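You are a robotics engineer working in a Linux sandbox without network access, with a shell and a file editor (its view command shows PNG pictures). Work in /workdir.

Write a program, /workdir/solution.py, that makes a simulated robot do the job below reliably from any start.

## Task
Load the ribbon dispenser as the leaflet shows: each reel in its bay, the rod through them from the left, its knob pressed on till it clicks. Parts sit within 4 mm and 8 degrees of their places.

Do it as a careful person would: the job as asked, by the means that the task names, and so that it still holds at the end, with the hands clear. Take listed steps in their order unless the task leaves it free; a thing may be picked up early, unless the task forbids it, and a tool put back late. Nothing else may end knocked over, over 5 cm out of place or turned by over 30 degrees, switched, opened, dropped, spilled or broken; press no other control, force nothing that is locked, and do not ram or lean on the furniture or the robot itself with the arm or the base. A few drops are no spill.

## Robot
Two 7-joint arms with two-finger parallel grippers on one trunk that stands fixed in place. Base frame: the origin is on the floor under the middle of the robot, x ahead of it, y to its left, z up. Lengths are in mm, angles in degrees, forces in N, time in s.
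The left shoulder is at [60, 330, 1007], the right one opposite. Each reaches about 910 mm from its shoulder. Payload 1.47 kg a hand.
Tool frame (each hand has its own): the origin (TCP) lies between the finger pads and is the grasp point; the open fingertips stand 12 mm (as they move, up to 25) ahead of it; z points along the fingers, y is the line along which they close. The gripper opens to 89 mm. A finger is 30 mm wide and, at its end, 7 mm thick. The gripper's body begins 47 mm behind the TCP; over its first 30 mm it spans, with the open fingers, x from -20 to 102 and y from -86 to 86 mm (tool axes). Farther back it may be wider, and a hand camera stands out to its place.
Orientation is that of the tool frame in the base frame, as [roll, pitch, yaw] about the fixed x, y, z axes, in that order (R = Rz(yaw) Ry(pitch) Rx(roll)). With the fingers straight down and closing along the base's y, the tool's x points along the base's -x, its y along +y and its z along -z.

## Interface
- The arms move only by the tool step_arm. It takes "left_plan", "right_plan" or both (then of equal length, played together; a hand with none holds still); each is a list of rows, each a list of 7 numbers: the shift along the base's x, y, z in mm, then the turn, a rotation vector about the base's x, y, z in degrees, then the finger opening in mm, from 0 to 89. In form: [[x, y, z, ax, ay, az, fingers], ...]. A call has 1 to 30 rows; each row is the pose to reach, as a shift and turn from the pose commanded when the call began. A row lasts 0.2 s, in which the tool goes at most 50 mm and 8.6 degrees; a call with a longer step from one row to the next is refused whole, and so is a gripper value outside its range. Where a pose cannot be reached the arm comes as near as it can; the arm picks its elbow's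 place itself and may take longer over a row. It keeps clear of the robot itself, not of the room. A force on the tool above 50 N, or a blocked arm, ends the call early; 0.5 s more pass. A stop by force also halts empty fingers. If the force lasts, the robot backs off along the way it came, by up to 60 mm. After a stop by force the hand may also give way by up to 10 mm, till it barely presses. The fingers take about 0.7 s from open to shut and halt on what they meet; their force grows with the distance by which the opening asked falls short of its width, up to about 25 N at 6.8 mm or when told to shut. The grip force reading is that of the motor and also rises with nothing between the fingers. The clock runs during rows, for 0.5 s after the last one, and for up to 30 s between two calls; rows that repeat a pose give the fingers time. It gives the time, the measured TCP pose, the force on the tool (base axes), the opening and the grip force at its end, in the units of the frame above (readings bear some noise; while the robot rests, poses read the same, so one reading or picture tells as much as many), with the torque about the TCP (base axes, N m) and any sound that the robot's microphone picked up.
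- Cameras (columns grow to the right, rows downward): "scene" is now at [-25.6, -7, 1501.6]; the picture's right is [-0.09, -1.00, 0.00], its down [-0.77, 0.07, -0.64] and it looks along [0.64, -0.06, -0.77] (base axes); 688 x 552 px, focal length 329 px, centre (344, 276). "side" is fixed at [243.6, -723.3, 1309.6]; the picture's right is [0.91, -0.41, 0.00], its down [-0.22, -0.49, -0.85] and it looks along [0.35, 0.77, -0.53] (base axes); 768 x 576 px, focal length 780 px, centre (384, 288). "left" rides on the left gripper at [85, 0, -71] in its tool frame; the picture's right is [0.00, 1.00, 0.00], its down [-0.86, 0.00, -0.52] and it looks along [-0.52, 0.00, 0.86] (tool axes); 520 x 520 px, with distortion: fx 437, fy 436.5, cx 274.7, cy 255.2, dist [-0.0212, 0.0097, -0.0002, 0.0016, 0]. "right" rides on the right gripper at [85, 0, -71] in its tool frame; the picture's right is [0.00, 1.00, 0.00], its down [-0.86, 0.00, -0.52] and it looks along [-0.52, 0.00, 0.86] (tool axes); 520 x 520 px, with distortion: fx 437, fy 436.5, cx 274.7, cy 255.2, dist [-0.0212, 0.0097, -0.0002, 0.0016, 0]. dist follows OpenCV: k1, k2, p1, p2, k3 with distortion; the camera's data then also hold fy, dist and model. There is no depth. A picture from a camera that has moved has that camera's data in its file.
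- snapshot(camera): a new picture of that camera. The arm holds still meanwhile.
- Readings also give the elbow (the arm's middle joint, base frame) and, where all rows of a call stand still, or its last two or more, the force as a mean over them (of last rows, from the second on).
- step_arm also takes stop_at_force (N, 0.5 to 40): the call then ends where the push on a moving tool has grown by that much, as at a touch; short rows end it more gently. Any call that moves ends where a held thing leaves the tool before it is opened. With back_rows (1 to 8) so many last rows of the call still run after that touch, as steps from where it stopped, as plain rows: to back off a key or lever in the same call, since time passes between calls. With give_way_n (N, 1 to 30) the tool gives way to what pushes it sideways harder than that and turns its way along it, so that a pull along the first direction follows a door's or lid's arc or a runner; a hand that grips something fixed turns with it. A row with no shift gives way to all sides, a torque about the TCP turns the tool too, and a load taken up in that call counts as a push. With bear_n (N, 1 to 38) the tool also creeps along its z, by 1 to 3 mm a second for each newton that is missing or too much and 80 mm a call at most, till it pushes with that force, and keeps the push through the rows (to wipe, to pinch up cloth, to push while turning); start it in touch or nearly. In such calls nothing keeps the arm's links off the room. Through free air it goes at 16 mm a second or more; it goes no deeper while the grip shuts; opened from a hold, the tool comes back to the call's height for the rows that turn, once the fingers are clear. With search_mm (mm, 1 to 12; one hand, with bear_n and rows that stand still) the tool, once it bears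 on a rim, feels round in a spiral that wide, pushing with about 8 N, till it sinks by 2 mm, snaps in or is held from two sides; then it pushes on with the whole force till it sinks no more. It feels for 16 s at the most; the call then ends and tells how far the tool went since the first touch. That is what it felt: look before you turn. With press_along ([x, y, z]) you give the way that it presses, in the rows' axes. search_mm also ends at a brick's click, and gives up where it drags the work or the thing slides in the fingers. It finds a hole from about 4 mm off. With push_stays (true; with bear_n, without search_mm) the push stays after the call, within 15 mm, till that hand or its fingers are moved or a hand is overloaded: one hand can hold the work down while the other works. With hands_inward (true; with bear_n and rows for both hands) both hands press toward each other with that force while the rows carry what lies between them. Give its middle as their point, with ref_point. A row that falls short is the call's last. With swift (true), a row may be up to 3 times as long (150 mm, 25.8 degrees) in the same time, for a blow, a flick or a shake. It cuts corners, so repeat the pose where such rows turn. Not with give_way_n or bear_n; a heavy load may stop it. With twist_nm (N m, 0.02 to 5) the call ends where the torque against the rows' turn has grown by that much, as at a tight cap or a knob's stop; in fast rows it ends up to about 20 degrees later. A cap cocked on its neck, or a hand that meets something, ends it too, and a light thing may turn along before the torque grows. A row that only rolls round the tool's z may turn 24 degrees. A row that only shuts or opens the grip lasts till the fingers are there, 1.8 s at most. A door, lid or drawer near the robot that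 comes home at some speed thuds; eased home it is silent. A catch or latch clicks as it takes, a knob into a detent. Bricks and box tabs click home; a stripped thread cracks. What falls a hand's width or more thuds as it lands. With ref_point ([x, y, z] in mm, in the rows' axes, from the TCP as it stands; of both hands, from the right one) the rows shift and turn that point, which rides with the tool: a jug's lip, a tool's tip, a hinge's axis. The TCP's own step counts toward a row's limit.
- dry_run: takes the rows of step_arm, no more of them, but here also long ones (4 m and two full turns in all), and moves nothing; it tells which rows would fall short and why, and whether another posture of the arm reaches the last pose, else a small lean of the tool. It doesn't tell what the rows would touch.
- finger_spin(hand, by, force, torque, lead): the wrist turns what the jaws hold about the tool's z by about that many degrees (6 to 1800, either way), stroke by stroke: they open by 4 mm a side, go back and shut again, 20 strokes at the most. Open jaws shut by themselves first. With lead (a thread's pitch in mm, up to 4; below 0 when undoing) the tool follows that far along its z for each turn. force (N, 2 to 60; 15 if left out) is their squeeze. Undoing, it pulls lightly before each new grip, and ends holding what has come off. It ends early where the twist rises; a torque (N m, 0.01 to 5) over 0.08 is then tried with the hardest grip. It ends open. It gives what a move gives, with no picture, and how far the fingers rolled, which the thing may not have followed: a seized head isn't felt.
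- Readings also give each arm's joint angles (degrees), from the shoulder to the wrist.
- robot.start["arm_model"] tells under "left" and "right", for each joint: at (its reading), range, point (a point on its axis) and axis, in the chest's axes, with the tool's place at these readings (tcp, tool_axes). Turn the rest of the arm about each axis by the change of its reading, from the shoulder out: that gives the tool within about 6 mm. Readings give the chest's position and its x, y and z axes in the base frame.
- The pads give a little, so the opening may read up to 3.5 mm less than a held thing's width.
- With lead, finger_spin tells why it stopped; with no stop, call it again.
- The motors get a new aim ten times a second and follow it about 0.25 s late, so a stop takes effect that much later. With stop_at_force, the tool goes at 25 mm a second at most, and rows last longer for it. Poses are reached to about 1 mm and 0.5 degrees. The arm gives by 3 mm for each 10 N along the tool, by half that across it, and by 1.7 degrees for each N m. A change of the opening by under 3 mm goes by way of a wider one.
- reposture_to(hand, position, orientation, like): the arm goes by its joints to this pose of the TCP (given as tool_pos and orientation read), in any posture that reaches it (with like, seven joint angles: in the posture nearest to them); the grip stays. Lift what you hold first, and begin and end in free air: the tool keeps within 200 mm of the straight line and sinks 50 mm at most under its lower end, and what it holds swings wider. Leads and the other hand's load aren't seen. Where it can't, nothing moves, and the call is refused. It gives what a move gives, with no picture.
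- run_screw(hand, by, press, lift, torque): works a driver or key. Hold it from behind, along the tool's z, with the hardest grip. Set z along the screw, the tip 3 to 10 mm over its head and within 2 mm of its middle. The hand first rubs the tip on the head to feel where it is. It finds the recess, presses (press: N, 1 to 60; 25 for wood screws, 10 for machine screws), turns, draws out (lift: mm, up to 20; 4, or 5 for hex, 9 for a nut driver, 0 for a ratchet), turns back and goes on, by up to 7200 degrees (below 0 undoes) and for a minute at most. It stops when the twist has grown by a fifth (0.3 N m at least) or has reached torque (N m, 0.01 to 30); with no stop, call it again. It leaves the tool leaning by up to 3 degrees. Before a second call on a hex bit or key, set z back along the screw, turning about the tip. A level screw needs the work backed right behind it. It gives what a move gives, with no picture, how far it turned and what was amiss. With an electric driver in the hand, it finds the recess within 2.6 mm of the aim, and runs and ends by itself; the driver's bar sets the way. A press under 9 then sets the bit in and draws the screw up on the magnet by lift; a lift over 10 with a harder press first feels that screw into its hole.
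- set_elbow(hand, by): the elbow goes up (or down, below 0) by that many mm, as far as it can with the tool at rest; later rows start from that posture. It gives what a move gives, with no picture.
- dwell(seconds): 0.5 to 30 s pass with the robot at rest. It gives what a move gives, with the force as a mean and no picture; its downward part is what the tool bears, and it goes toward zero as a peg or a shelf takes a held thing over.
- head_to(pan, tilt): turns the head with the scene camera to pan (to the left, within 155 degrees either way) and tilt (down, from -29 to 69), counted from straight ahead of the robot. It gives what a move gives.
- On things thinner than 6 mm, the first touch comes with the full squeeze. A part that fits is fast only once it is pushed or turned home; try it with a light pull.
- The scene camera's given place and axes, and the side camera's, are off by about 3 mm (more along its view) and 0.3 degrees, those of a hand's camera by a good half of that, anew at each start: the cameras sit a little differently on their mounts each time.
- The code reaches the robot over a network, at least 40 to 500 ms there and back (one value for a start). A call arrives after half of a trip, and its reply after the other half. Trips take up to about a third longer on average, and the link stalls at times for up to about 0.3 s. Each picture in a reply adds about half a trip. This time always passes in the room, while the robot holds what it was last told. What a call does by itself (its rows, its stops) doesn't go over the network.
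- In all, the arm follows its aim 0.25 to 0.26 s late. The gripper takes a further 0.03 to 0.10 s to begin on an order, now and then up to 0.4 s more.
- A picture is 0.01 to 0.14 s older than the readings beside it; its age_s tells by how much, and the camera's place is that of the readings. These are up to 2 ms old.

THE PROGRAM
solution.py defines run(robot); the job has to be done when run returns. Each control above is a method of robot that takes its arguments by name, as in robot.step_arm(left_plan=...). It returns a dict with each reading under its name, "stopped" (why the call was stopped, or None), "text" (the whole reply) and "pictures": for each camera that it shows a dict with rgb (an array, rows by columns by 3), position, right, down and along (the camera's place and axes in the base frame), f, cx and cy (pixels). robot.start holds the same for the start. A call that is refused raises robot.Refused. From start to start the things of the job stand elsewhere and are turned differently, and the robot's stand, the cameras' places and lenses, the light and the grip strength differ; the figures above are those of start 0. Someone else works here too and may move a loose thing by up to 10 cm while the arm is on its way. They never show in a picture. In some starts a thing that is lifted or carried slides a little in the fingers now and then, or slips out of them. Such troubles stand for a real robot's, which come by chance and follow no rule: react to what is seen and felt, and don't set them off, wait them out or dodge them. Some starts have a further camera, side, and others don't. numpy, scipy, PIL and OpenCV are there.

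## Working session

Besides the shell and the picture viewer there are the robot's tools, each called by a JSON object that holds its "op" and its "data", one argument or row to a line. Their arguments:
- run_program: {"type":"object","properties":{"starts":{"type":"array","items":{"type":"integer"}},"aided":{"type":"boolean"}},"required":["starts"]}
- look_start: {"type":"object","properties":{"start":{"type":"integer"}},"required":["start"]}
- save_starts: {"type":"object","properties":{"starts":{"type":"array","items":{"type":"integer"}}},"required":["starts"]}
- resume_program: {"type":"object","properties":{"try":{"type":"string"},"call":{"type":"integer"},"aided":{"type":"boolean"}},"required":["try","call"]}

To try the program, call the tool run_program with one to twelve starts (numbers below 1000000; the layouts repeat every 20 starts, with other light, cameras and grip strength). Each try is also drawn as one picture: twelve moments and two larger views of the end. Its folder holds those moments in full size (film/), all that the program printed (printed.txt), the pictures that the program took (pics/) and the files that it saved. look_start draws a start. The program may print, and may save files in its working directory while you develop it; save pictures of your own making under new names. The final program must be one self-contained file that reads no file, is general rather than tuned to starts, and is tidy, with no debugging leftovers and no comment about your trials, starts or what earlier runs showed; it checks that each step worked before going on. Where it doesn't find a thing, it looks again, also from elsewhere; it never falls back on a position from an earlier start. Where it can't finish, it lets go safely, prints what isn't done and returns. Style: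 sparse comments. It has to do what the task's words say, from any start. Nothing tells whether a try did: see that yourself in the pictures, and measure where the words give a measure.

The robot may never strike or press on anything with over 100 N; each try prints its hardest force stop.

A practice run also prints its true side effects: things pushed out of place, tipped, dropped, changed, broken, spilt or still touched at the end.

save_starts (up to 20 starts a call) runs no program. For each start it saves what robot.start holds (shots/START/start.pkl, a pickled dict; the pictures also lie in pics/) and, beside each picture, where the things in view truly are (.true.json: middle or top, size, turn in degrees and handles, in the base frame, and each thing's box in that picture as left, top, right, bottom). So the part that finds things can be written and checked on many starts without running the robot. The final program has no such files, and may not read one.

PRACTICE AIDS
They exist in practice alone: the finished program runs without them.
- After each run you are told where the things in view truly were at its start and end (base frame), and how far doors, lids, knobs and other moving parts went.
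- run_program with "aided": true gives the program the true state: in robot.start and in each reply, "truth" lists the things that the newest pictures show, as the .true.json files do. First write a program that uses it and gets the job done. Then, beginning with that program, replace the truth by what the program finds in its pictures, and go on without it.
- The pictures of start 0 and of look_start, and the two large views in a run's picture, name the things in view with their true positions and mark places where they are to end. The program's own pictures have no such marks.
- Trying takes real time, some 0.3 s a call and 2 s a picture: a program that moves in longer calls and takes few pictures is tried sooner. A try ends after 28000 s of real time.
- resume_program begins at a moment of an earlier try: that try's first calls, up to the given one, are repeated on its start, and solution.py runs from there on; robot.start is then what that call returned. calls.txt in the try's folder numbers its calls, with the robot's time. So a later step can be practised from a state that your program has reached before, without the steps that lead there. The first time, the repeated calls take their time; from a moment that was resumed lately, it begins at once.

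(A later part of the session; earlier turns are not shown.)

```bash
cd /workdir; cat dev/p1_geom.py dev/p2_see.py
```

```text
"""Loads the ribbon dispenser: three reels into their bays, the rod from the left, then the knob."""
import functools
import itertools

import cv2
import numpy as np
from scipy.spatial import ConvexHull
from scipy.spatial.transform import Rotation

X, Y, Z = np.eye(3)
TABLE = 740.0

# The stand's x runs from its left wall to its right one; the x of a round part is its axis.
WALL, HOLE, DIVIDER, SEAT = 54.5, 52.0, 41.7, 50.0
REEL, KNOB, SHAFT = 27.0, 11.0, 4.0
SHOULDER, TIP = 12.0, 138.5


class Trouble(Exception):
    pass


def turn(v):
    return cv2.Rodrigues(np.radians(np.asarray(v, float)))[0]


def angles(R):
    return Rotation.from_matrix(R).as_rotvec(degrees=True)


def wrap(a):
    return (a + 180) % 360 - 180


def size(v):
    return np.linalg.norm(v, axis=-1)


def unit(v):
    return v / (size(v)[..., None] + 1e-9)


def heading(v):
    return np.degrees(np.arctan2(v[1], v[0]))


def between(a, b):
    return np.degrees(np.arctan2(size(np.cross(a, b)), a @ b))


def swing(a, b):
    """The least rotation that takes direction a to direction b."""
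    return turn(unit(np.cross(a, b)) * between(a, b))


def lattice(*ranges):
    return np.stack(np.meshgrid(*ranges, indexing='ij'), -1).reshape(-1, len(ranges))


class Pose:
    def __init__(self, p=(0, 0, 0), R=np.eye(3)):
        self.p, self.R = np.array(p, float), np.array(R, float)

    def __matmul__(self, other):
        if isinstance(other, Pose):
            return Pose(self @ other.p, self.R @ other.R)
        return np.asarray(other, float) @ self.R.T + self.p

    def __add__(self, shift):
        return Pose(self.p + shift, self.R)

    def inv(self):
        return Pose(-self.p @ self.R, self.R.T)

    def nudged(self, step):
        return Pose(self.p + step[:3], turn(step[3:]) @ self.R)

    def step_to(self, other):
        return np.r_[other.p - self.p, angles(other.R @ self.R.T)]

    @property
    def axis(self):
        return self.R[:, 0]

    @property
    def yaw(self):
        return heading(self.axis)


def flat(p, yaw):
    return Pose(p, turn(yaw * Z))


class Shape:
    """Convex solids, with points along the edges that a camera can see on them."""

    def __init__(self, step=2.0):
        self.step = step
        self.solids, self.cones = [], []
        self.points = self.tangents = self.corners = self.skin = self.moat = np.zeros((0, 3))

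    def add(self, points, tangents):
        self.points = np.r_[self.points, points]
        self.tangents = np.r_[self.tangents, np.broadcast_to(tangents, points.shape)]

    def spread(self, a, b):
        n = max(1, int(size(b - a) / self.step + 0.3))
        return a + np.outer((np.arange(n) + 0.5) / n, b - a)

    def line(self, a, b):
        a, b = np.array(a, float), np.array(b, float)
        self.add(self.spread(a, b), unit(b - a))

    def ring(self, x, r, z=0.0, n=None):
        n = n or int(6.3 * r / self.step) + 6
        t = np.arange(n) * 2 * np.pi / n
        c, s = np.cos(t), np.sin(t)
        return np.c_[np.full(n, x), r * c, z + r * s], np.c_[0 * t, -s, c]

    def solid(self, corners):
        self.solids.append(np.unique(ConvexHull(corners).equations.round(5), axis=0))
        self.corners = np.r_[self.corners, corners]

    def prism(self, x0, x1, outline, edges=True):
        a, b = (np.c_[np.full(len(outline), x), outline] for x in (x0, x1))
        self.solid(np.r_[a, b])
        for i in range(len(outline) if edges else 0):
            for p, q in ((a[i - 1], a[i]), (b[i - 1], b[i]), (a[i], b[i])):
                if max(p[2], q[2]) > 0:
                    self.line(p, q)

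    def box(self, x0, x1, y0, y1, z0, z1, edges=True):
        self.prism(x0, x1, [(y0, z0), (y1, z0), (y1, z1), (y0, z1)], edges)

    def lathe(self, profile, rings):
        self.solid(np.vstack([self.ring(x, r, n=20)[0] for x, r in profile]))
        self.cones += list(zip(profile, profile[1:]))
        for i in rings:
            self.add(*self.ring(*profile[i]))

    def edges(self, eye):
        """Fixed edges, and the outlines of round surfaces as seen from eye."""
        points, tangents = [self.points], [self.tangents]
        for (x0, r0), (x1, r1) in self.cones:
            c = (r0 + (eye[0] - x0) * (r1 - r0) / (x1 - x0)) / (size(eye[1:]) + 1e-9)
            if abs(c) < 1:
                for t in np.arctan2(eye[2], eye[1]) + np.array([-1, 1]) * np.arccos(c):
                    out = np.array([0, np.cos(t), np.sin(t)])
                    a, b = x0 * X + r0 * out, x1 * X + r1 * out
                    points.append(self.spread(a, b))
                    tangents.append(np.broadcast_to(unit(b - a), points[-1].shape))
        return np.vstack(points), np.vstack(tangents)

    def hides(self, eye, points, grow=-0.25):
        hidden = np.zeros(len(points), bool)
        for planes in self.solids:
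            start = planes[:, :3] @ eye + planes[:, 3] - grow
            rate = (points - eye) @ planes[:, :3].T + 1e-9
            t = -start / rate
            hidden |= np.where(rate < 0, t, 0).max(1) < np.where(rate > 0, t, 1).min(1)
        return hidden

    def distance(self, points):
        return min((points @ s[:, :3].T + s[:, 3]).max(1).min() for s in self.solids)


class Body:
    """A thing of the job; one that is held or loaded rides with its carrier."""

    level, grip, tilt, sure = False, (-11.0, 11.0), 10, 0.42

    def __init__(self, name, step):
        self.name, self.shape = name, Shape(step)
        self.local = self.carrier = None

    @property
    def pose(self):
        return self.carrier.pose @ self.local if self.carrier else self.local

    @pose.setter
    def pose(self, pose):
        self.local = self.carrier.pose.inv() @ pose if self.carrier else pose

    def ride(self, carrier):
        pose, self.carrier = self.pose, carrier
        self.pose = pose


class Stand(Body):
    level, radius, middle, sure, tint = True, 45.0, 25.0, 0.35, (0.24, -0.39, 0.07, 0.12)

    def __init__(self):
        super().__init__('stand', 2.5)
        s = self.shape
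        s.box(-68, 68, -42, 42, 0, 13)
        for side, divider in ((-1, -23.3), (1, 15.35)):
            s.box(side * 44.5, side * WALL, -19.8, 19.8, 13, 67.7)
            rail = [(9.2, 13), (30, 13), (30, 35.3), (26.1, 35.3), (9.2, 21.1)]
            s.prism(-44.4, 44.4, np.array(rail) * (side, 1))
            s.box(divider - 1.4, divider + 1.4, -30, 30, 13, DIVIDER)
            for x in (44.5, WALL):
                s.add(*s.ring(side * x, 5.8, HOLE))
        s.skin = np.r_[lattice(np.linspace(-62, 62, 7), [-36, 36], [10]),
                       lattice([-50, 50], [-14, 14], [20, 40, 62])]

    def lies(self):
        return [(turn(yaw * Z), [0.0]) for yaw in range(0, 360, 6)]


class Leaflet(Body):
    level, radius, middle, tint = True, 130.0, 130.0, (0.04, -0.08, 0.07, 0.08)

    def __init__(self):
        super().__init__('leaflet', 8.0)
        s = self.shape
        s.prism(-210, 210, [(0, 0), (143, 265), (195, 265), (195, 0)], edges=False)
        face = [(-209, 0, 1), (-209, 143, 265), (209, 143, 265), (209, 0, 1)]
        for i in range(4):
            s.line(face[i - 1], face[i])
        s.skin = np.array([(x, 143 * t, 265 * t) for x, t in lattice(np.linspace(-195, 195, 9), [0.04, 0.45, 0.95])])


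class Reel(Body):
    radius, middle, sunk = REEL, 35.0, 17.0

    def __init__(self, name, width, bay, tint):
        super().__init__(name, 2.5)
        self.half, self.bay, self.tint = width / 2, bay, tint
        self.grip = (-self.half, self.half)
        s, inner = self.shape, self.half - 1.5
        for side in (-1, 1):
            s.lathe(sorted([(side * self.half, REEL), (side * inner, REEL)]), [0, 1])
            for r in (5.7, 8.8, 16):
                s.add(*s.ring(side * self.half, r))
        s.lathe([(-inner, 24.2), (inner, 24.2)], [0, 1])
        s.skin = np.vstack([s.ring(x * inner, 22, n=12)[0] for x in (-1, 0, 1)])

    def lies(self):
        rolling = [(turn(yaw * Z), [27, 38, 50]) for yaw in range(0, 180, 10)]
        leaning = [(turn(yaw * Z) @ turn(pitch * Y), [30, 48, 66])
                   for yaw in range(0, 360, 20) for pitch in (25, 55)]
        return rolling + leaning + [(turn(90 * Y), self.half + np.array([0, 12, 24]))]


class Rod(Body):
    radius, middle, sunk, tint, tilt = KNOB, 22.0, 1.5, (0.035, -0.065, 0.06, 0.08), 20

    def __init__(self):
        super().__init__('rod', 2.5)
        s = self.shape
        s.lathe([(-12, 7.8), (-9.3, KNOB), (9.3, KNOB), (SHOULDER, 7.8)], [0, 1, 2, 3])
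        s.lathe([(SHOULDER, SHAFT), (TIP - 6.4, SHAFT), (TIP, 1.8)], [])
        s.add(*s.ring(TIP, 1.8, n=16))
        s.skin = np.r_[s.ring(-6, 7, n=6)[0], s.ring(6, 7, n=6)[0], np.outer(np.linspace(20, 130, 12), X)]
        s.moat = np.r_[lattice(np.linspace(25, 125, 6), [-9, 9], [0]), lattice([-6, 6], [-16, 16], [0])]

    def lies(self):
        return [(turn(yaw * Z) @ turn(1.5 * Y), [12, 26]) for yaw in np.arange(0, 360, 2.5)]


class Knob(Body):
    """Its hole opens toward its x."""

    radius, middle, sunk, tint = KNOB, 20.0, 6.0, (-0.64, -0.04, 0.2, 0.1)

    def __init__(self):
        super().__init__('knob', 1.5)
        s = self.shape
        s.lathe([(-12, 8.1), (-9.1, KNOB), (9.1, KNOB), (12, 8.1)], [0, 1, 2, 3])
        s.skin = np.r_[s.ring(-8, 8.5, n=8)[0], s.ring(8, 8.5, n=8)[0]]

    def lies(self):
        return [(turn(yaw * Z), [11, 23]) for yaw in range(0, 180, 15)] + [(turn(90 * Y), [12, 22])]
from p1_geom import *  #IMPORT


class Camera:
    def __init__(self, name):
        self.name = name
        self.error = Pose()


class View:
    """One picture, with the means to find and measure bodies in it."""

    def __init__(self, picture, camera, given, bodies, hands):
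        self.camera, self.given, self.bodies, self.hands = camera, given, bodies, hands
        self.f = np.array([picture['f'], picture.get('fy', picture['f'])], float)
        self.c = np.array([picture['cx'], picture['cy']], float)
        rgb = np.asarray(picture['rgb'], np.float32)
        self.extent = np.array(rgb.shape[1::-1])
        if 'dist' in picture:
            K = np.r_[np.c_[np.diag(self.f), self.c], [Z]]
            maps = cv2.initUndistortRectifyMap(K, np.array(picture['dist'], float), None, K,
                                               rgb.shape[1::-1], cv2.CV_32FC1)
            rgb = cv2.remap(rgb, *maps, cv2.INTER_CUBIC, borderMode=cv2.BORDER_REPLICATE).clip(0, 255)
        self.rgb = rgb  #DEV
        self.light = cv2.GaussianBlur((rgb / 255) ** 2.2, (0, 0), 0.7)
        log = np.log(cv2.GaussianBlur(rgb, (0, 0), 0.9) + 10)
        self.chroma, self.bright = log[..., ::2] - log[..., 1:2], log.mean(2)
        self.colours = {}

    @property
    def pose(self):
        return self.given @ self.camera.error

    def project(self, points):
        q = self.pose.inv() @ points
        return q[..., :2] / np.maximum(q[..., 2:], 1) * self.f + self.c

    def cast(self, pixel, z):
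        pose = self.pose
        ray = pose.R @ np.r_[(pixel - self.c) / self.f, 1]
        return pose.p + ray * (z - pose.p[2]) / min(ray[2], -0.05)

    def scale(self, point):
        return self.f[0] / max((self.pose.inv() @ point)[2], 50)

    def sample(self, image, uv):
        u, v = np.clip(np.round(uv), 0, self.extent - 1).astype(int).T
        return image[v, u]

    def shows(self, points, but=None):
        eye, uv = self.pose.p, self.project(points)
        seen = ((uv > 5) & (uv < self.extent - 6)).all(1)
        covers = [(b.shape, b.pose, -0.25) for b in self.bodies if b.local and b is not but]
        for shape, pose, grow in covers + [(shape, pose, 1.5) for shape, pose in self.hands]:
            back = pose.inv()
            seen[seen] = ~shape.hides(back @ eye, back @ points[seen], grow)
        return seen

    def outline(self, body, pose, alone=False):
        """The body's edge points that should show, their pixels and their normals in the picture."""
        eye = pose.inv() @ self.pose.p
        points, tangents = body.shape.edges(eye)
        seen = ~body.shape.hides(eye, points)
        if not alone:
            seen[seen] = self.shows(pose @ points[seen], body)
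        points, ahead = pose @ points[seen], pose @ (points + 0.1 * tangents)[seen]
        uv = self.project(points)
        return points, uv, unit(self.project(ahead) - uv)[:, ::-1] * (-1, 1)

    def edges(self, uv, normal, reach):
        """How far along each normal the four clearest edges lie, and how clear they are."""
        offsets = np.arange(-reach - 1.5, reach + 1.6, 0.5)
        profile = 0
        for aside in (-1.5, 0, 1.5):
            at = (uv + aside * normal[:, ::-1] * (-1, 1))[:, None] + offsets[:, None] * normal[:, None]
            at = at.astype(np.float32)
            profile += cv2.remap(self.light, at[..., 0], at[..., 1], cv2.INTER_CUBIC,
                                 borderMode=cv2.BORDER_REPLICATE)
        slope = size(profile[:, 2:] - profile[:, :-2])
        before, here, after = slope[:, :-2], slope[:, 1:-1], slope[:, 2:]
        contrast = here / (size(profile[:, 2:-2]) + 0.1)
        clear = np.where((here >= before) & (here > after), contrast / (contrast + 0.08), 0)
        exact = offsets[2:-2] + 0.25 * np.clip((before - after) / (before - 2 * here + after - 1e-9), -1, 1)
        best = np.argsort(-clear, 1)[:, :4]
        return np.take_along_axis(exact, best, 1), np.take_along_axis(clear, best, 1)

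    def colour(self, tint):
        """How like a tint each pixel is: log red/green, log blue/green, and the spread of both."""
        if tint not in self.colours:
            like = np.clip(2 - size((self.chroma - tint[:2]) / tint[2:]), 0, 1)
            if size(tint[:2]) < 0.2:
                like *= np.clip((self.bright - np.percentile(self.bright, 80) + 0.9) * 2, 0, 1)
            self.colours[tint] = like.astype(np.float32)
        return self.colours[tint]

    def match(self, body):
        """From 0 to 1: how well the picture bears out the body's pose."""
        _, uv, normal = self.outline(body, body.pose)
        skin, moat = (self.sample(self.colour(body.tint), self.project(points[self.shows(points, body)]))
                      for points in (body.pose @ body.shape.skin, body.pose @ body.shape.moat))
        if len(uv) < 15:
            return 0.0
        offset, clear = self.edges(uv, normal, 2)
        tinted = min(1, 0.3 + 1.4 * (skin.sum() + 0.5) / (len(skin) + 1))
        apart = 1 - 0.5 * moat.sum() / (len(moat) + 1)
        return (clear * np.exp(-0.5 * offset ** 2)).max(1).mean() * tinted * apart

    def spots(self, body, near, within, most):
        """Places on the table where there is a patch of the body's colour and size."""
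        like, r = self.colour(body.tint), body.radius * self.scale(near)
        patch = cv2.GaussianBlur(like, (0, 0), 0.6 * r) - cv2.GaussianBlur(like, (0, 0), 1.5 * r)
        peaks = (patch > 0.06) & (patch >= cv2.dilate(patch, np.ones((int(r) * 2 + 1,) * 2)))
        v, u = np.nonzero(peaks)
        places = [self.cast(np.array([u[i], v[i]]), TABLE + body.middle) for i in np.argsort(-patch[v, u])]
        places = [p for p in places if size((p - near)[:2]) < within]
        return [p for p in places if self.shows(p[None] + 8 * Z, body)[0]][:most]

    def evidence(self, body, blur):
        """Maps of edges in eight directions, and one of the body's colour."""
        feature = np.dstack([self.bright, 1.5 * self.chroma]).astype(np.float32)
        gx, gy = (cv2.Sobel(feature, cv2.CV_32F, *d) / 8 for d in ((1, 0), (0, 1)))
        along = [size(gx * np.cos(t) + gy * np.sin(t)) for t in np.arange(8) * np.pi / 8]
        maps, kernel = [], np.ones((int(blur) * 2 + 1,) * 2)
        for i in range(8):
            edge = np.maximum(along[i] - along[i - 4], 0).astype(np.float32)
            maps.append(cv2.GaussianBlur(cv2.dilate(edge / (edge + 0.03), kernel), (0, 0), blur))
        return np.array(maps + [self.colour(body.tint)])

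    def guesses(self, body, maps, spot, lies, span, step):
        """The best place round a spot for each way the body may lie."""
        camera, found = self.pose, []
        square = lattice(*[np.arange(-span, span + 0.1, step)] * 2, [0])
        for R, heights in lies:
            rise = body.middle if isinstance(body, Stand) else 0
            centres = [self.cast(self.project(spot), TABLE + h + rise) - rise * Z for h in heights]
            places = np.vstack([square + c for c in centres])
            pose = Pose(np.mean(centres, 0), R)
            points, _, normal = self.outline(body, pose, alone=True)
            skip = len(points) // 100 + 1
            kind = np.round(np.arctan2(normal[::skip, 1], normal[::skip, 0]) * 8 / np.pi).astype(int) % 8
            n, m = len(kind), len(body.shape.skin)
            spokes = (np.r_[points[::skip], pose @ body.shape.skin] - pose.p) @ camera.R
            q = (camera.inv() @ places).astype(np.float32)[:, None] + spokes.astype(np.float32)
            u, v = (np.clip(q[..., i] / q[..., 2] * self.f[i] + self.c[i] + 0.5, 0, self.extent[i] - 1).astype(int)
                    for i in (0, 1))
            score = maps[np.r_[kind, [8] * m], v, u] @ np.r_[[1 / n] * n, [0.4 / m] * m]
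            found.append((score.max(), Pose(places[score.argmax()], R)))
        return found

    def choose(self, body, guesses, reach, needed):
        before, best = body.local, (needed, None)
        for _, pose in sorted(guesses, key=lambda guess: -guess[0])[:6]:
            body.pose = pose
            fit([body], [self], (reach + 3, 4, 2))
            best = max(best, (self.match(body), body.local), key=lambda pair: pair[0])
        body.local = best[1] or before
        self.best = best[0]  #DEV
        return best[1] is not None

    def find(self, body, near, within):
        step = 4.0 if body.level else 2.5
        blur = max(1.0, 0.5 * step * self.scale(near))
        maps, guesses = self.evidence(body, blur), []
        for spot in self.spots(body, near, within, 6 if isinstance(body, Rod) else 2):
            guesses += self.guesses(body, maps, spot, body.lies(), 0.7 * body.radius, step)
        return self.choose(body, guesses, max(3, 2 * blur), body.sure)

    def find_near(self, body, rotations):
        middle = body.pose.p
        lies = [(R, middle[2] - TABLE + np.array([-5, 0, 5])) for R in rotations]
        guesses = self.guesses(body, self.evidence(body, 3), middle, lies, 16, 2)
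        return self.choose(body, guesses, 6, body.sure)

    def hole(self, knob):
        """Above 0 if the end of the knob that faces the camera is the one with the hole."""
        eye = knob.pose.inv() @ self.pose.p
        inner, outer = (self.sample(self.bright, self.project(knob.pose @ knob.shape.ring(12 * np.sign(eye[0]), r)[0]))
                        for r in (2.5, 6.6))
        return np.median(outer) - np.median(inner) - 0.15

    def find_leaflet(self, leaflet, near):
        lies = [(turn(yaw * Z), [0.0]) for yaw in range(-105, -74, 3)]
        guesses = self.guesses(leaflet, self.evidence(leaflet, 1.5), near, lies, 220, 6)
        return self.choose(leaflet, guesses, 3, 0.4)


def best_step(J, offsets, clear, prior, moved, reach):
    """Of many starting points, the step that lays the most model edges on picture edges."""
    n, k = J.shape
    outer = (J[:, :, None] * J[:, None]).reshape(n, -1)
    scatter = np.linalg.cholesky(np.linalg.inv(J.T @ J * k / n / (reach / 2) ** 2 + 4 * np.diag(prior)))
    steps = np.random.default_rng(0).normal(size=(60 if reach > 2 else 1, k)) @ scatter.T
    steps[0] = 0
    for width in np.geomspace(max(0.8, reach / 3), 0.7, 7):
        miss = (offsets - (steps @ J.T)[..., None]).astype(np.float32)
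        like = clear * np.exp(-0.5 * (miss / np.float32(width)) ** 2)
        pick = like.argmax(2)[..., None]
        miss, weight = (np.take_along_axis(a, pick, 2)[..., 0] for a in (miss, like))
        stiffness = (weight @ outer).reshape(-1, k, k) + np.diag(prior)
        steps += np.linalg.solve(stiffness, ((weight * miss) @ J - prior * (moved + steps))[..., None])[..., 0]
    return steps[(weight.sum(1) - (moved + steps) ** 2 @ prior).argmax()]


def fit(bodies, views, reaches=(5, 3, 2), camera=None):
    """Moves the bodies, and the camera on its mount if one is given, till model and picture edges agree."""
    n = 6 * len(bodies)
    slack = [(20, 20, 0.001, 0.001, 0.001, 20) if b.level else (10, 10, 10, 8, 8, 8) for b in bodies]
    prior = 1 / np.r_[np.ravel(slack), [2.5] * 3 + [0.2] * 3 if camera else []] ** 2
    for reach in reaches:
        found = []
        for view, (i, body) in itertools.product(views, enumerate(bodies)):
            points, uv, normal = view.outline(body, body.pose)
            if len(uv):
                q, lean = view.pose.inv() @ points, normal * view.f
                pull = np.c_[lean, -(lean * q[:, :2]).sum(1) / q[:, 2]] / q[:, 2:]
                outer = pull @ view.pose.R.T
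                J = np.zeros((len(uv), len(prior)))
                J[:, 6 * i:6 * i + 6] = np.c_[outer, np.radians(np.cross(points - body.pose.p, outer))]
                if view.camera is camera:
                    J[:, n:] = -np.c_[pull, np.radians(np.cross(q, pull))]
                found.append((J, *view.edges(uv, normal, reach)))
        if not found:
            return
        moved = np.r_[np.zeros(n), Pose().step_to(camera.error) if camera else []]
        step = best_step(*map(np.vstack, zip(*found)), prior, moved, reach)
        for body, pose in [(b, b.pose.nudged(step[6 * i:6 * i + 6])) for i, b in enumerate(bodies)]:
            body.pose = pose
        if camera:
            camera.error = camera.error @ Pose().nudged(step[n:])


def fingertip(gap):
    return np.interp(gap, (0, 22, 54, 62, 75, 89), (24.5, 25, 22.2, 21, 17.5, 12))


def hand_boxes(gap):
    """The gripper as boxes in the tool frame; the first two are the ends of the fingers."""
    tip, y = fingertip(gap), gap / 2
    boxes = [(-15, 15, y, y + 7, tip - 22, tip), (-15, 15, y, y + 17, tip - 45, tip - 16),
             (-20, 20, y, y + 42, -80, tip - 45)]
    boxes = [(x0, x1, side * y0, side * y1, z0, z1) for x0, x1, y0, y1, z0, z1 in boxes for side in (1, -1)]
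    return boxes + [(-40, 40, -50, 50, -110, -60), (-50, 50, -50, 50, -300, -100),
                    (-78, -40, -30, 30, -155, -95), (50, 102, -16, 16, -100, -55)]


def hand_shape(gap, parts):
    shape = Shape()
    for box in hand_boxes(gap)[:parts]:
        shape.box(*box, edges=False)
    return shape


@functools.lru_cache(None)
def hand_points(gap):
    return np.vstack([lattice(*[np.linspace(a, b, int(abs(b - a) / (6 if i < 2 else 20)) + 2)
                                for a, b in np.reshape(box, (3, 2))]) for i, box in enumerate(hand_boxes(gap))])


def make_parts():  #DEV
    return [Stand(), Reel('red reel', 18, -34.6, (1.0, 0.07, 0.25, 0.12)), Reel('pink reel', 34, -4.0, (0.43, 0.11, 0.11, 0.09)), Reel('purple reel', 26, 30.6, (0.28, 0.44, 0.11, 0.14)), Rod(), Knob(), Leaflet()]  #DEV
```

```bash
cd /workdir; cat dev/p3_arm.py dev/p0_dev.py dev/build.py
```

```text
from p2_see import *  #IMPORT


def tool(yaw, tilt=0.0):
    """Fingers down with the camera toward yaw; tilt raises the camera's side."""
    return turn(yaw * Z) @ turn(-tilt * Y) @ np.diag([1.0, -1, -1])


def placing(grip, point, direction):
    """The tool pose that sets a part, held at grip, on point with its axis along direction."""
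    side = np.sign(grip.axis[0])
    R = tool(heading(side * direction), heading(side * grip.axis[::2]))
    R = swing(R @ grip.axis, direction) @ R
    return Pose(point - R @ grip.p, R)


def camera_pose(picture):
    axes = np.c_[picture['right'], picture['down'], picture['along']]
    return Pose(picture['position'], Rotation.from_matrix(axes).as_matrix())


class Link:
    """Calls the robot and keeps its latest readings."""

    def __init__(self, robot):
        self.robot, self.readings = robot, robot.start

    def __call__(self, control, **arguments):
        try:
            reply = getattr(self.robot, control)(**arguments)
        except self.robot.Refused as refusal:
            raise Trouble(f'{control} was refused: {refusal}')
        if control != 'snapshot':
            self.readings = reply
        dev_call(control, arguments, reply)  #DEV
        return reply


class Arm:
    def __init__(self, link, name):
        self.link, self.name = link, name
        self.sense = 1 if name == 'right' else -1
        start = link.readings
        self.model = {key: np.array(value) for key, value in start['arm_model'][name].items()}
        self.chest = np.array(start['chest position'])
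        self.shoulder = self.chest + self.model['point'][0]
        self.rest = Pose((350, -430 * self.sense, TABLE + 290), tool(70 * self.sense))
        self.camera = Camera(name)
        self.mount = self.pose.inv() @ camera_pose(link('snapshot', camera=name)['pictures'][name])
        self.aim, self.opening, self.load, self.calibrated = self.pose, 89, None, False

    def read(self, key):
        return np.array(self.link.readings[f'{self.name}_{key}'], float)

    @property
    def pose(self):
        return Pose(self.read('tool_pos'), Rotation.from_euler('xyz', self.read('orientation'), True).as_matrix())

    @property
    def gap(self):
        return float(self.read('finger_gap'))

    def forward(self, joints):
        model, link, points, axes = self.model, Pose(self.chest), [], []
        for axis, point, angle in zip(unit(model['axis']), model['point'], joints - model['at']):
            points.append(link @ point)
            axes.append(link.R @ axis)
            R = turn(axis * angle)
            link = link @ Pose(point - R @ point, R)
        return link @ Pose(model['tcp'], model['tool_axes'].T), np.array(points), np.array(axes)

    def posture(self, goal):
        """Joint angles for goal with the elbow up, or None."""
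        bearing = heading(goal.p - self.shoulder)
        joints = np.array([self.sense * bearing, 25, 0, 100, 0, 55, self.sense * wrap(bearing - goal.yaw)])
        for _ in range(25):
            pose, points, axes = self.forward(joints)
            miss = pose.step_to(goal) * np.repeat([1, 3.5], 3)
            if size(miss) < 1:
                joints[6] = wrap(joints[6])
                return joints
            J = np.c_[np.radians(np.cross(axes, pose.p - points)), 3.5 * axes].T
            J[:, 2] = 0
            change = np.linalg.solve(J.T @ J + 0.03 * np.eye(7), J.T @ miss)
            joints += change * min(1, 20 / np.abs(change).max())
        return None

    def reaches(self, goal):
        wrist = goal @ (-150 * Z) - self.shoulder
        joints = self.posture(goal + 15 * unit(wrist))
        return joints is not None and (np.abs(joints - self.model['range'].mean(1))
                                       < np.diff(self.model['range'])[:, 0] / 2 - 18).all()

    def spin(self, pose, wrist=0.0):
        """The tool's yaw, counted so that the last joint never has to pass its stop."""
        middle = heading(pose.p - self.shoulder) - self.sense * wrist
        return middle + wrap(heading(np.cross(Z, pose.R[:, 1])) - middle)

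    def path(self, start, goal, speed=28.0):
        first = self.spin(start, self.read('joint angles')[6] if start is self.aim else 0)
        spin = self.spin(goal) - first
        if size(goal.p - start.p) < 80 and abs(wrap(spin)) < 15:
            spin = wrap(spin)
        upright = turn(-first * Z) @ start.R
        lean = angles(turn(-(first + spin) * Z) @ goal.R @ upright.T)
        n = int(max(size(goal.p - start.p) / speed, (abs(spin) + size(lean)) / 5.3)) + 1
        t = np.arange(1, n + 1) / n
        return [Pose(start.p + (goal.p - start.p) * s, turn((first + spin * s) * Z) @ turn(lean * s) @ upright)
                for s in t - 0.09 * np.sin(2 * np.pi * t)]

    def play(self, poses, **stops):
        """Runs through poses; tells whether it got to their end."""
        while poses:
            part, poses = poses[:30], poses[30:]
            rows = [[*map(float, self.aim.step_to(pose)), self.opening] for pose in part]
            stopped = self.link('step_arm', **{f'{self.name}_plan': rows}, **stops)['stopped']
            miss = part[-1].step_to(self.pose)
            short = size(miss[:3]) > 12 or size(miss[3:]) > 4
            self.aim = self.pose if stopped or short else part[-1]
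            if stopped or short:
                return False
        return True

    def move(self, *goals):
        poses = [self.aim]
        for goal in goals:
            if size(poses[-1].step_to(goal)) > 0.5:
                poses += self.path(poses[-1], goal, 22 if self.load else 28)
        if not self.play(poses[1:] + poses[-1:] * 2):
            raise Trouble(f'the {self.name} arm was stopped on its way')
        self.aim = self.aim.nudged(0.5 * self.aim.step_to(self.pose))
        self.check_load()

    def settle(self, goal, within=0.4):
        for _ in range(8):
            miss = self.pose.step_to(goal)
            if np.abs(miss[:3]).max() < within and size(miss[3:]) < 0.6 * within:
                break
            if size(miss) > 6:
                self.move(goal)
            elif not self.play([self.aim.nudged(0.7 * miss)] * 2):
                raise Trouble(f'the {self.name} arm was stopped')

    def feel(self, shift, force=3.0, speed=2.0):
        """A straight move that ends at a touch; tells whether it went all the way."""
        n = int(size(shift) / speed) + 1
        free = self.play([self.aim + shift * i / n for i in range(1, n + 1)], stop_at_force=force)
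        self.check_load()
        return free

    def fingers(self, opening):
        self.opening = opening
        if abs(self.gap - opening) > 2:
            self.play([self.aim] * 3)

    def take(self, body, width):
        self.fingers(0)
        if abs(self.gap - width) > 4:
            self.fingers(min(89, width + 22))
            raise Trouble(f'the fingers missed the {body.name}')
        body.ride(self)
        self.load, self.width = body, self.gap

    def release(self, carrier=None):
        body, self.load = self.load, None
        body.ride(carrier)
        self.fingers(min(89, int(self.width) + 20))

    def check_load(self):
        if self.load and self.gap < self.width - 8:
            name = self.load.name
            self.release()
            raise Trouble(f'the {name} slipped out of the fingers')

    def straighten(self):
        """Takes the rest pose with the elbow up."""
        orientation = Rotation.from_matrix(self.rest.R).as_euler('xyz', True)
        self.link('reposture_to', hand=self.name, position=self.rest.p.tolist(),
                  orientation=orientation.tolist(), like=self.posture(self.rest).tolist())
        self.aim = self.pose


import pickle, time, json
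np.set_printoptions(suppress=True, linewidth=250, precision=2)
class DEV: log = open('log.txt', 'w'); n = 0; k = 0; truth = None; click = False; job = None; t0 = time.process_time(); stop = STOP_AT_TROUBLE
def dev_print(*a): print(*a, file=DEV.log, flush=True)
def dev_start(job): DEV.job = job
def dev_clicked(): return DEV.click
def dev_call(control, args, r):
    DEV.n += 1
    if r.get('truth'): DEV.truth = r['truth']
    extra = {k: v for k, v in r.items() if k in ('sound', 'sounds') or not (k.startswith(('left', 'right', 'chest', 'head')) or k in ('stopped', 'text', 'time_s', 'pictures', 'truth'))}
    if 'click' in r['text']: DEV.click = True
    if control == 'step_arm':
        for h in ('left', 'right'):
            if h + '_plan' in args:
                p = args[h + '_plan']
                dev_print(f"  {DEV.n} {r['time_s']} {h} n{len(p)}", np.array(p[-1]).round(1), args.get('stop_at_force', ''), '->', r[h + '_tool_pos'], 'F', r.get(h + '_mean force', r[h + '_ft_force']), 'gap', r[h + '_finger_gap'], 'J', np.round(r[h + '_joint angles']).astype(int)[[2, 3, 6]], r['stopped'] or '', extra or '')
    elif control != 'dwell' or extra: dev_print(f"  {DEV.n} {r.get('time_s')} {control}", args.get('camera', ''), extra or '', f'cpu {time.process_time() - DEV.t0:.0f}')
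    if control == 'dwell': DEV.read = {k: v for k, v in r.items() if k not in ('pictures', 'truth')}
    if control == 'snapshot' and hasattr(DEV, 'read'):
        DEV.read['F'] = 0
        json.dump({'read': DEV.read, 'truth': r.get('truth')}, open(f'read{DEV.n:03d}.json', 'w'), default=lambda a: np.asarray(a).tolist())
def dev_truth(b):
    for t in DEV.truth or []:
        n = t['name']
        if 'reel' in n: n = {18: 'red', 34: 'pink', 26: 'purple'}[t['size'][2]] + ' reel'
        if {'ribbon dispenser stand': 'stand', 'dispenser rod': 'rod', 'rod knob': 'knob'}.get(n, n) == b.name: return t['centre'], t['yaw'], t['tilt']
def dev_note(what, body, *views):
    P = body.pose
    dev_print(what, body.name, P.p, f'yaw {P.yaw:.2f} pitch {np.degrees(np.arcsin(P.axis[2])):.2f}', 'match', np.array([v.match(body) for v in views]), ('local', body.local.p, np.degrees(body.local.axis)) if body.carrier else '', dev_truth(body) or '')
    for v in views[:2]:
        im = cv2.resize(v.rgb.astype(np.uint8), None, fx=2, fy=2, interpolation=cv2.INTER_CUBIC)
        for q in v.outline(body, P)[1]: cv2.circle(im, tuple(np.round(q * 2 + .5).astype(int).tolist()), 1, (0, 0, 255) if body.name in ('stand', 'leaflet', 'rod') else (255, 255, 0), -1)
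        DEV.k += 1
        cv2.imwrite(f'o{DEV.n:03d}_{DEV.k:03d}_{what.split()[0]}_{body.name.split()[0]}.jpg', im[..., ::-1])
def dev_image(name, a): cv2.imwrite(f'o{DEV.n:03d}_{name}.png', cv2.resize(np.clip(a[::-1, ::-1] * 2 + 60 * (a[::-1, ::-1] > 0), 0, 255).astype(np.uint8), None, fx=3, fy=3, interpolation=cv2.INTER_NEAREST))
def dev_check(job, arm, *bodies):
    if not CHECKS: return
    v = job.snap(arm); old = [b.local for b in bodies]
    for b in bodies: fit([b], [v], (4, 3, 2)); dev_note('check', b, v)
    dev_print('rel', bodies[1].pose.inv() @ bodies[0].pose.p)
    for b, o in zip(bodies, old): b.local = o
def dev_trouble(t):
    dev_print('TROUBLE', t)
    if DEV.stop: raise SystemError(str(t))
import sys,re
final='final' in sys.argv
out=''
for f in('p1_geom','p2_see','p3_arm','p4_job'):
    s=open(f'/workdir/dev/{f}.py').read()
    s=''.join(l for l in s.splitlines(True) if '#IMPORT' not in l and not(final and '#DEV' in l))
    out+=s.strip('\n')+'\n\n\n'
out=out.rstrip('\n')+'\n'
if not final: out+=f"\nSTOP_AT_TROUBLE={'stop' in sys.argv}\nCHECKS={'checks' in sys.argv}\n"+open('/workdir/dev/p0_dev.py').read()
out=re.sub(r'\n{4,}','\n\n\n',out)
open('/workdir/solution.py','w').write(out); compile(out,'solution.py','exec'); print(len(out.splitlines()),'lines')
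```

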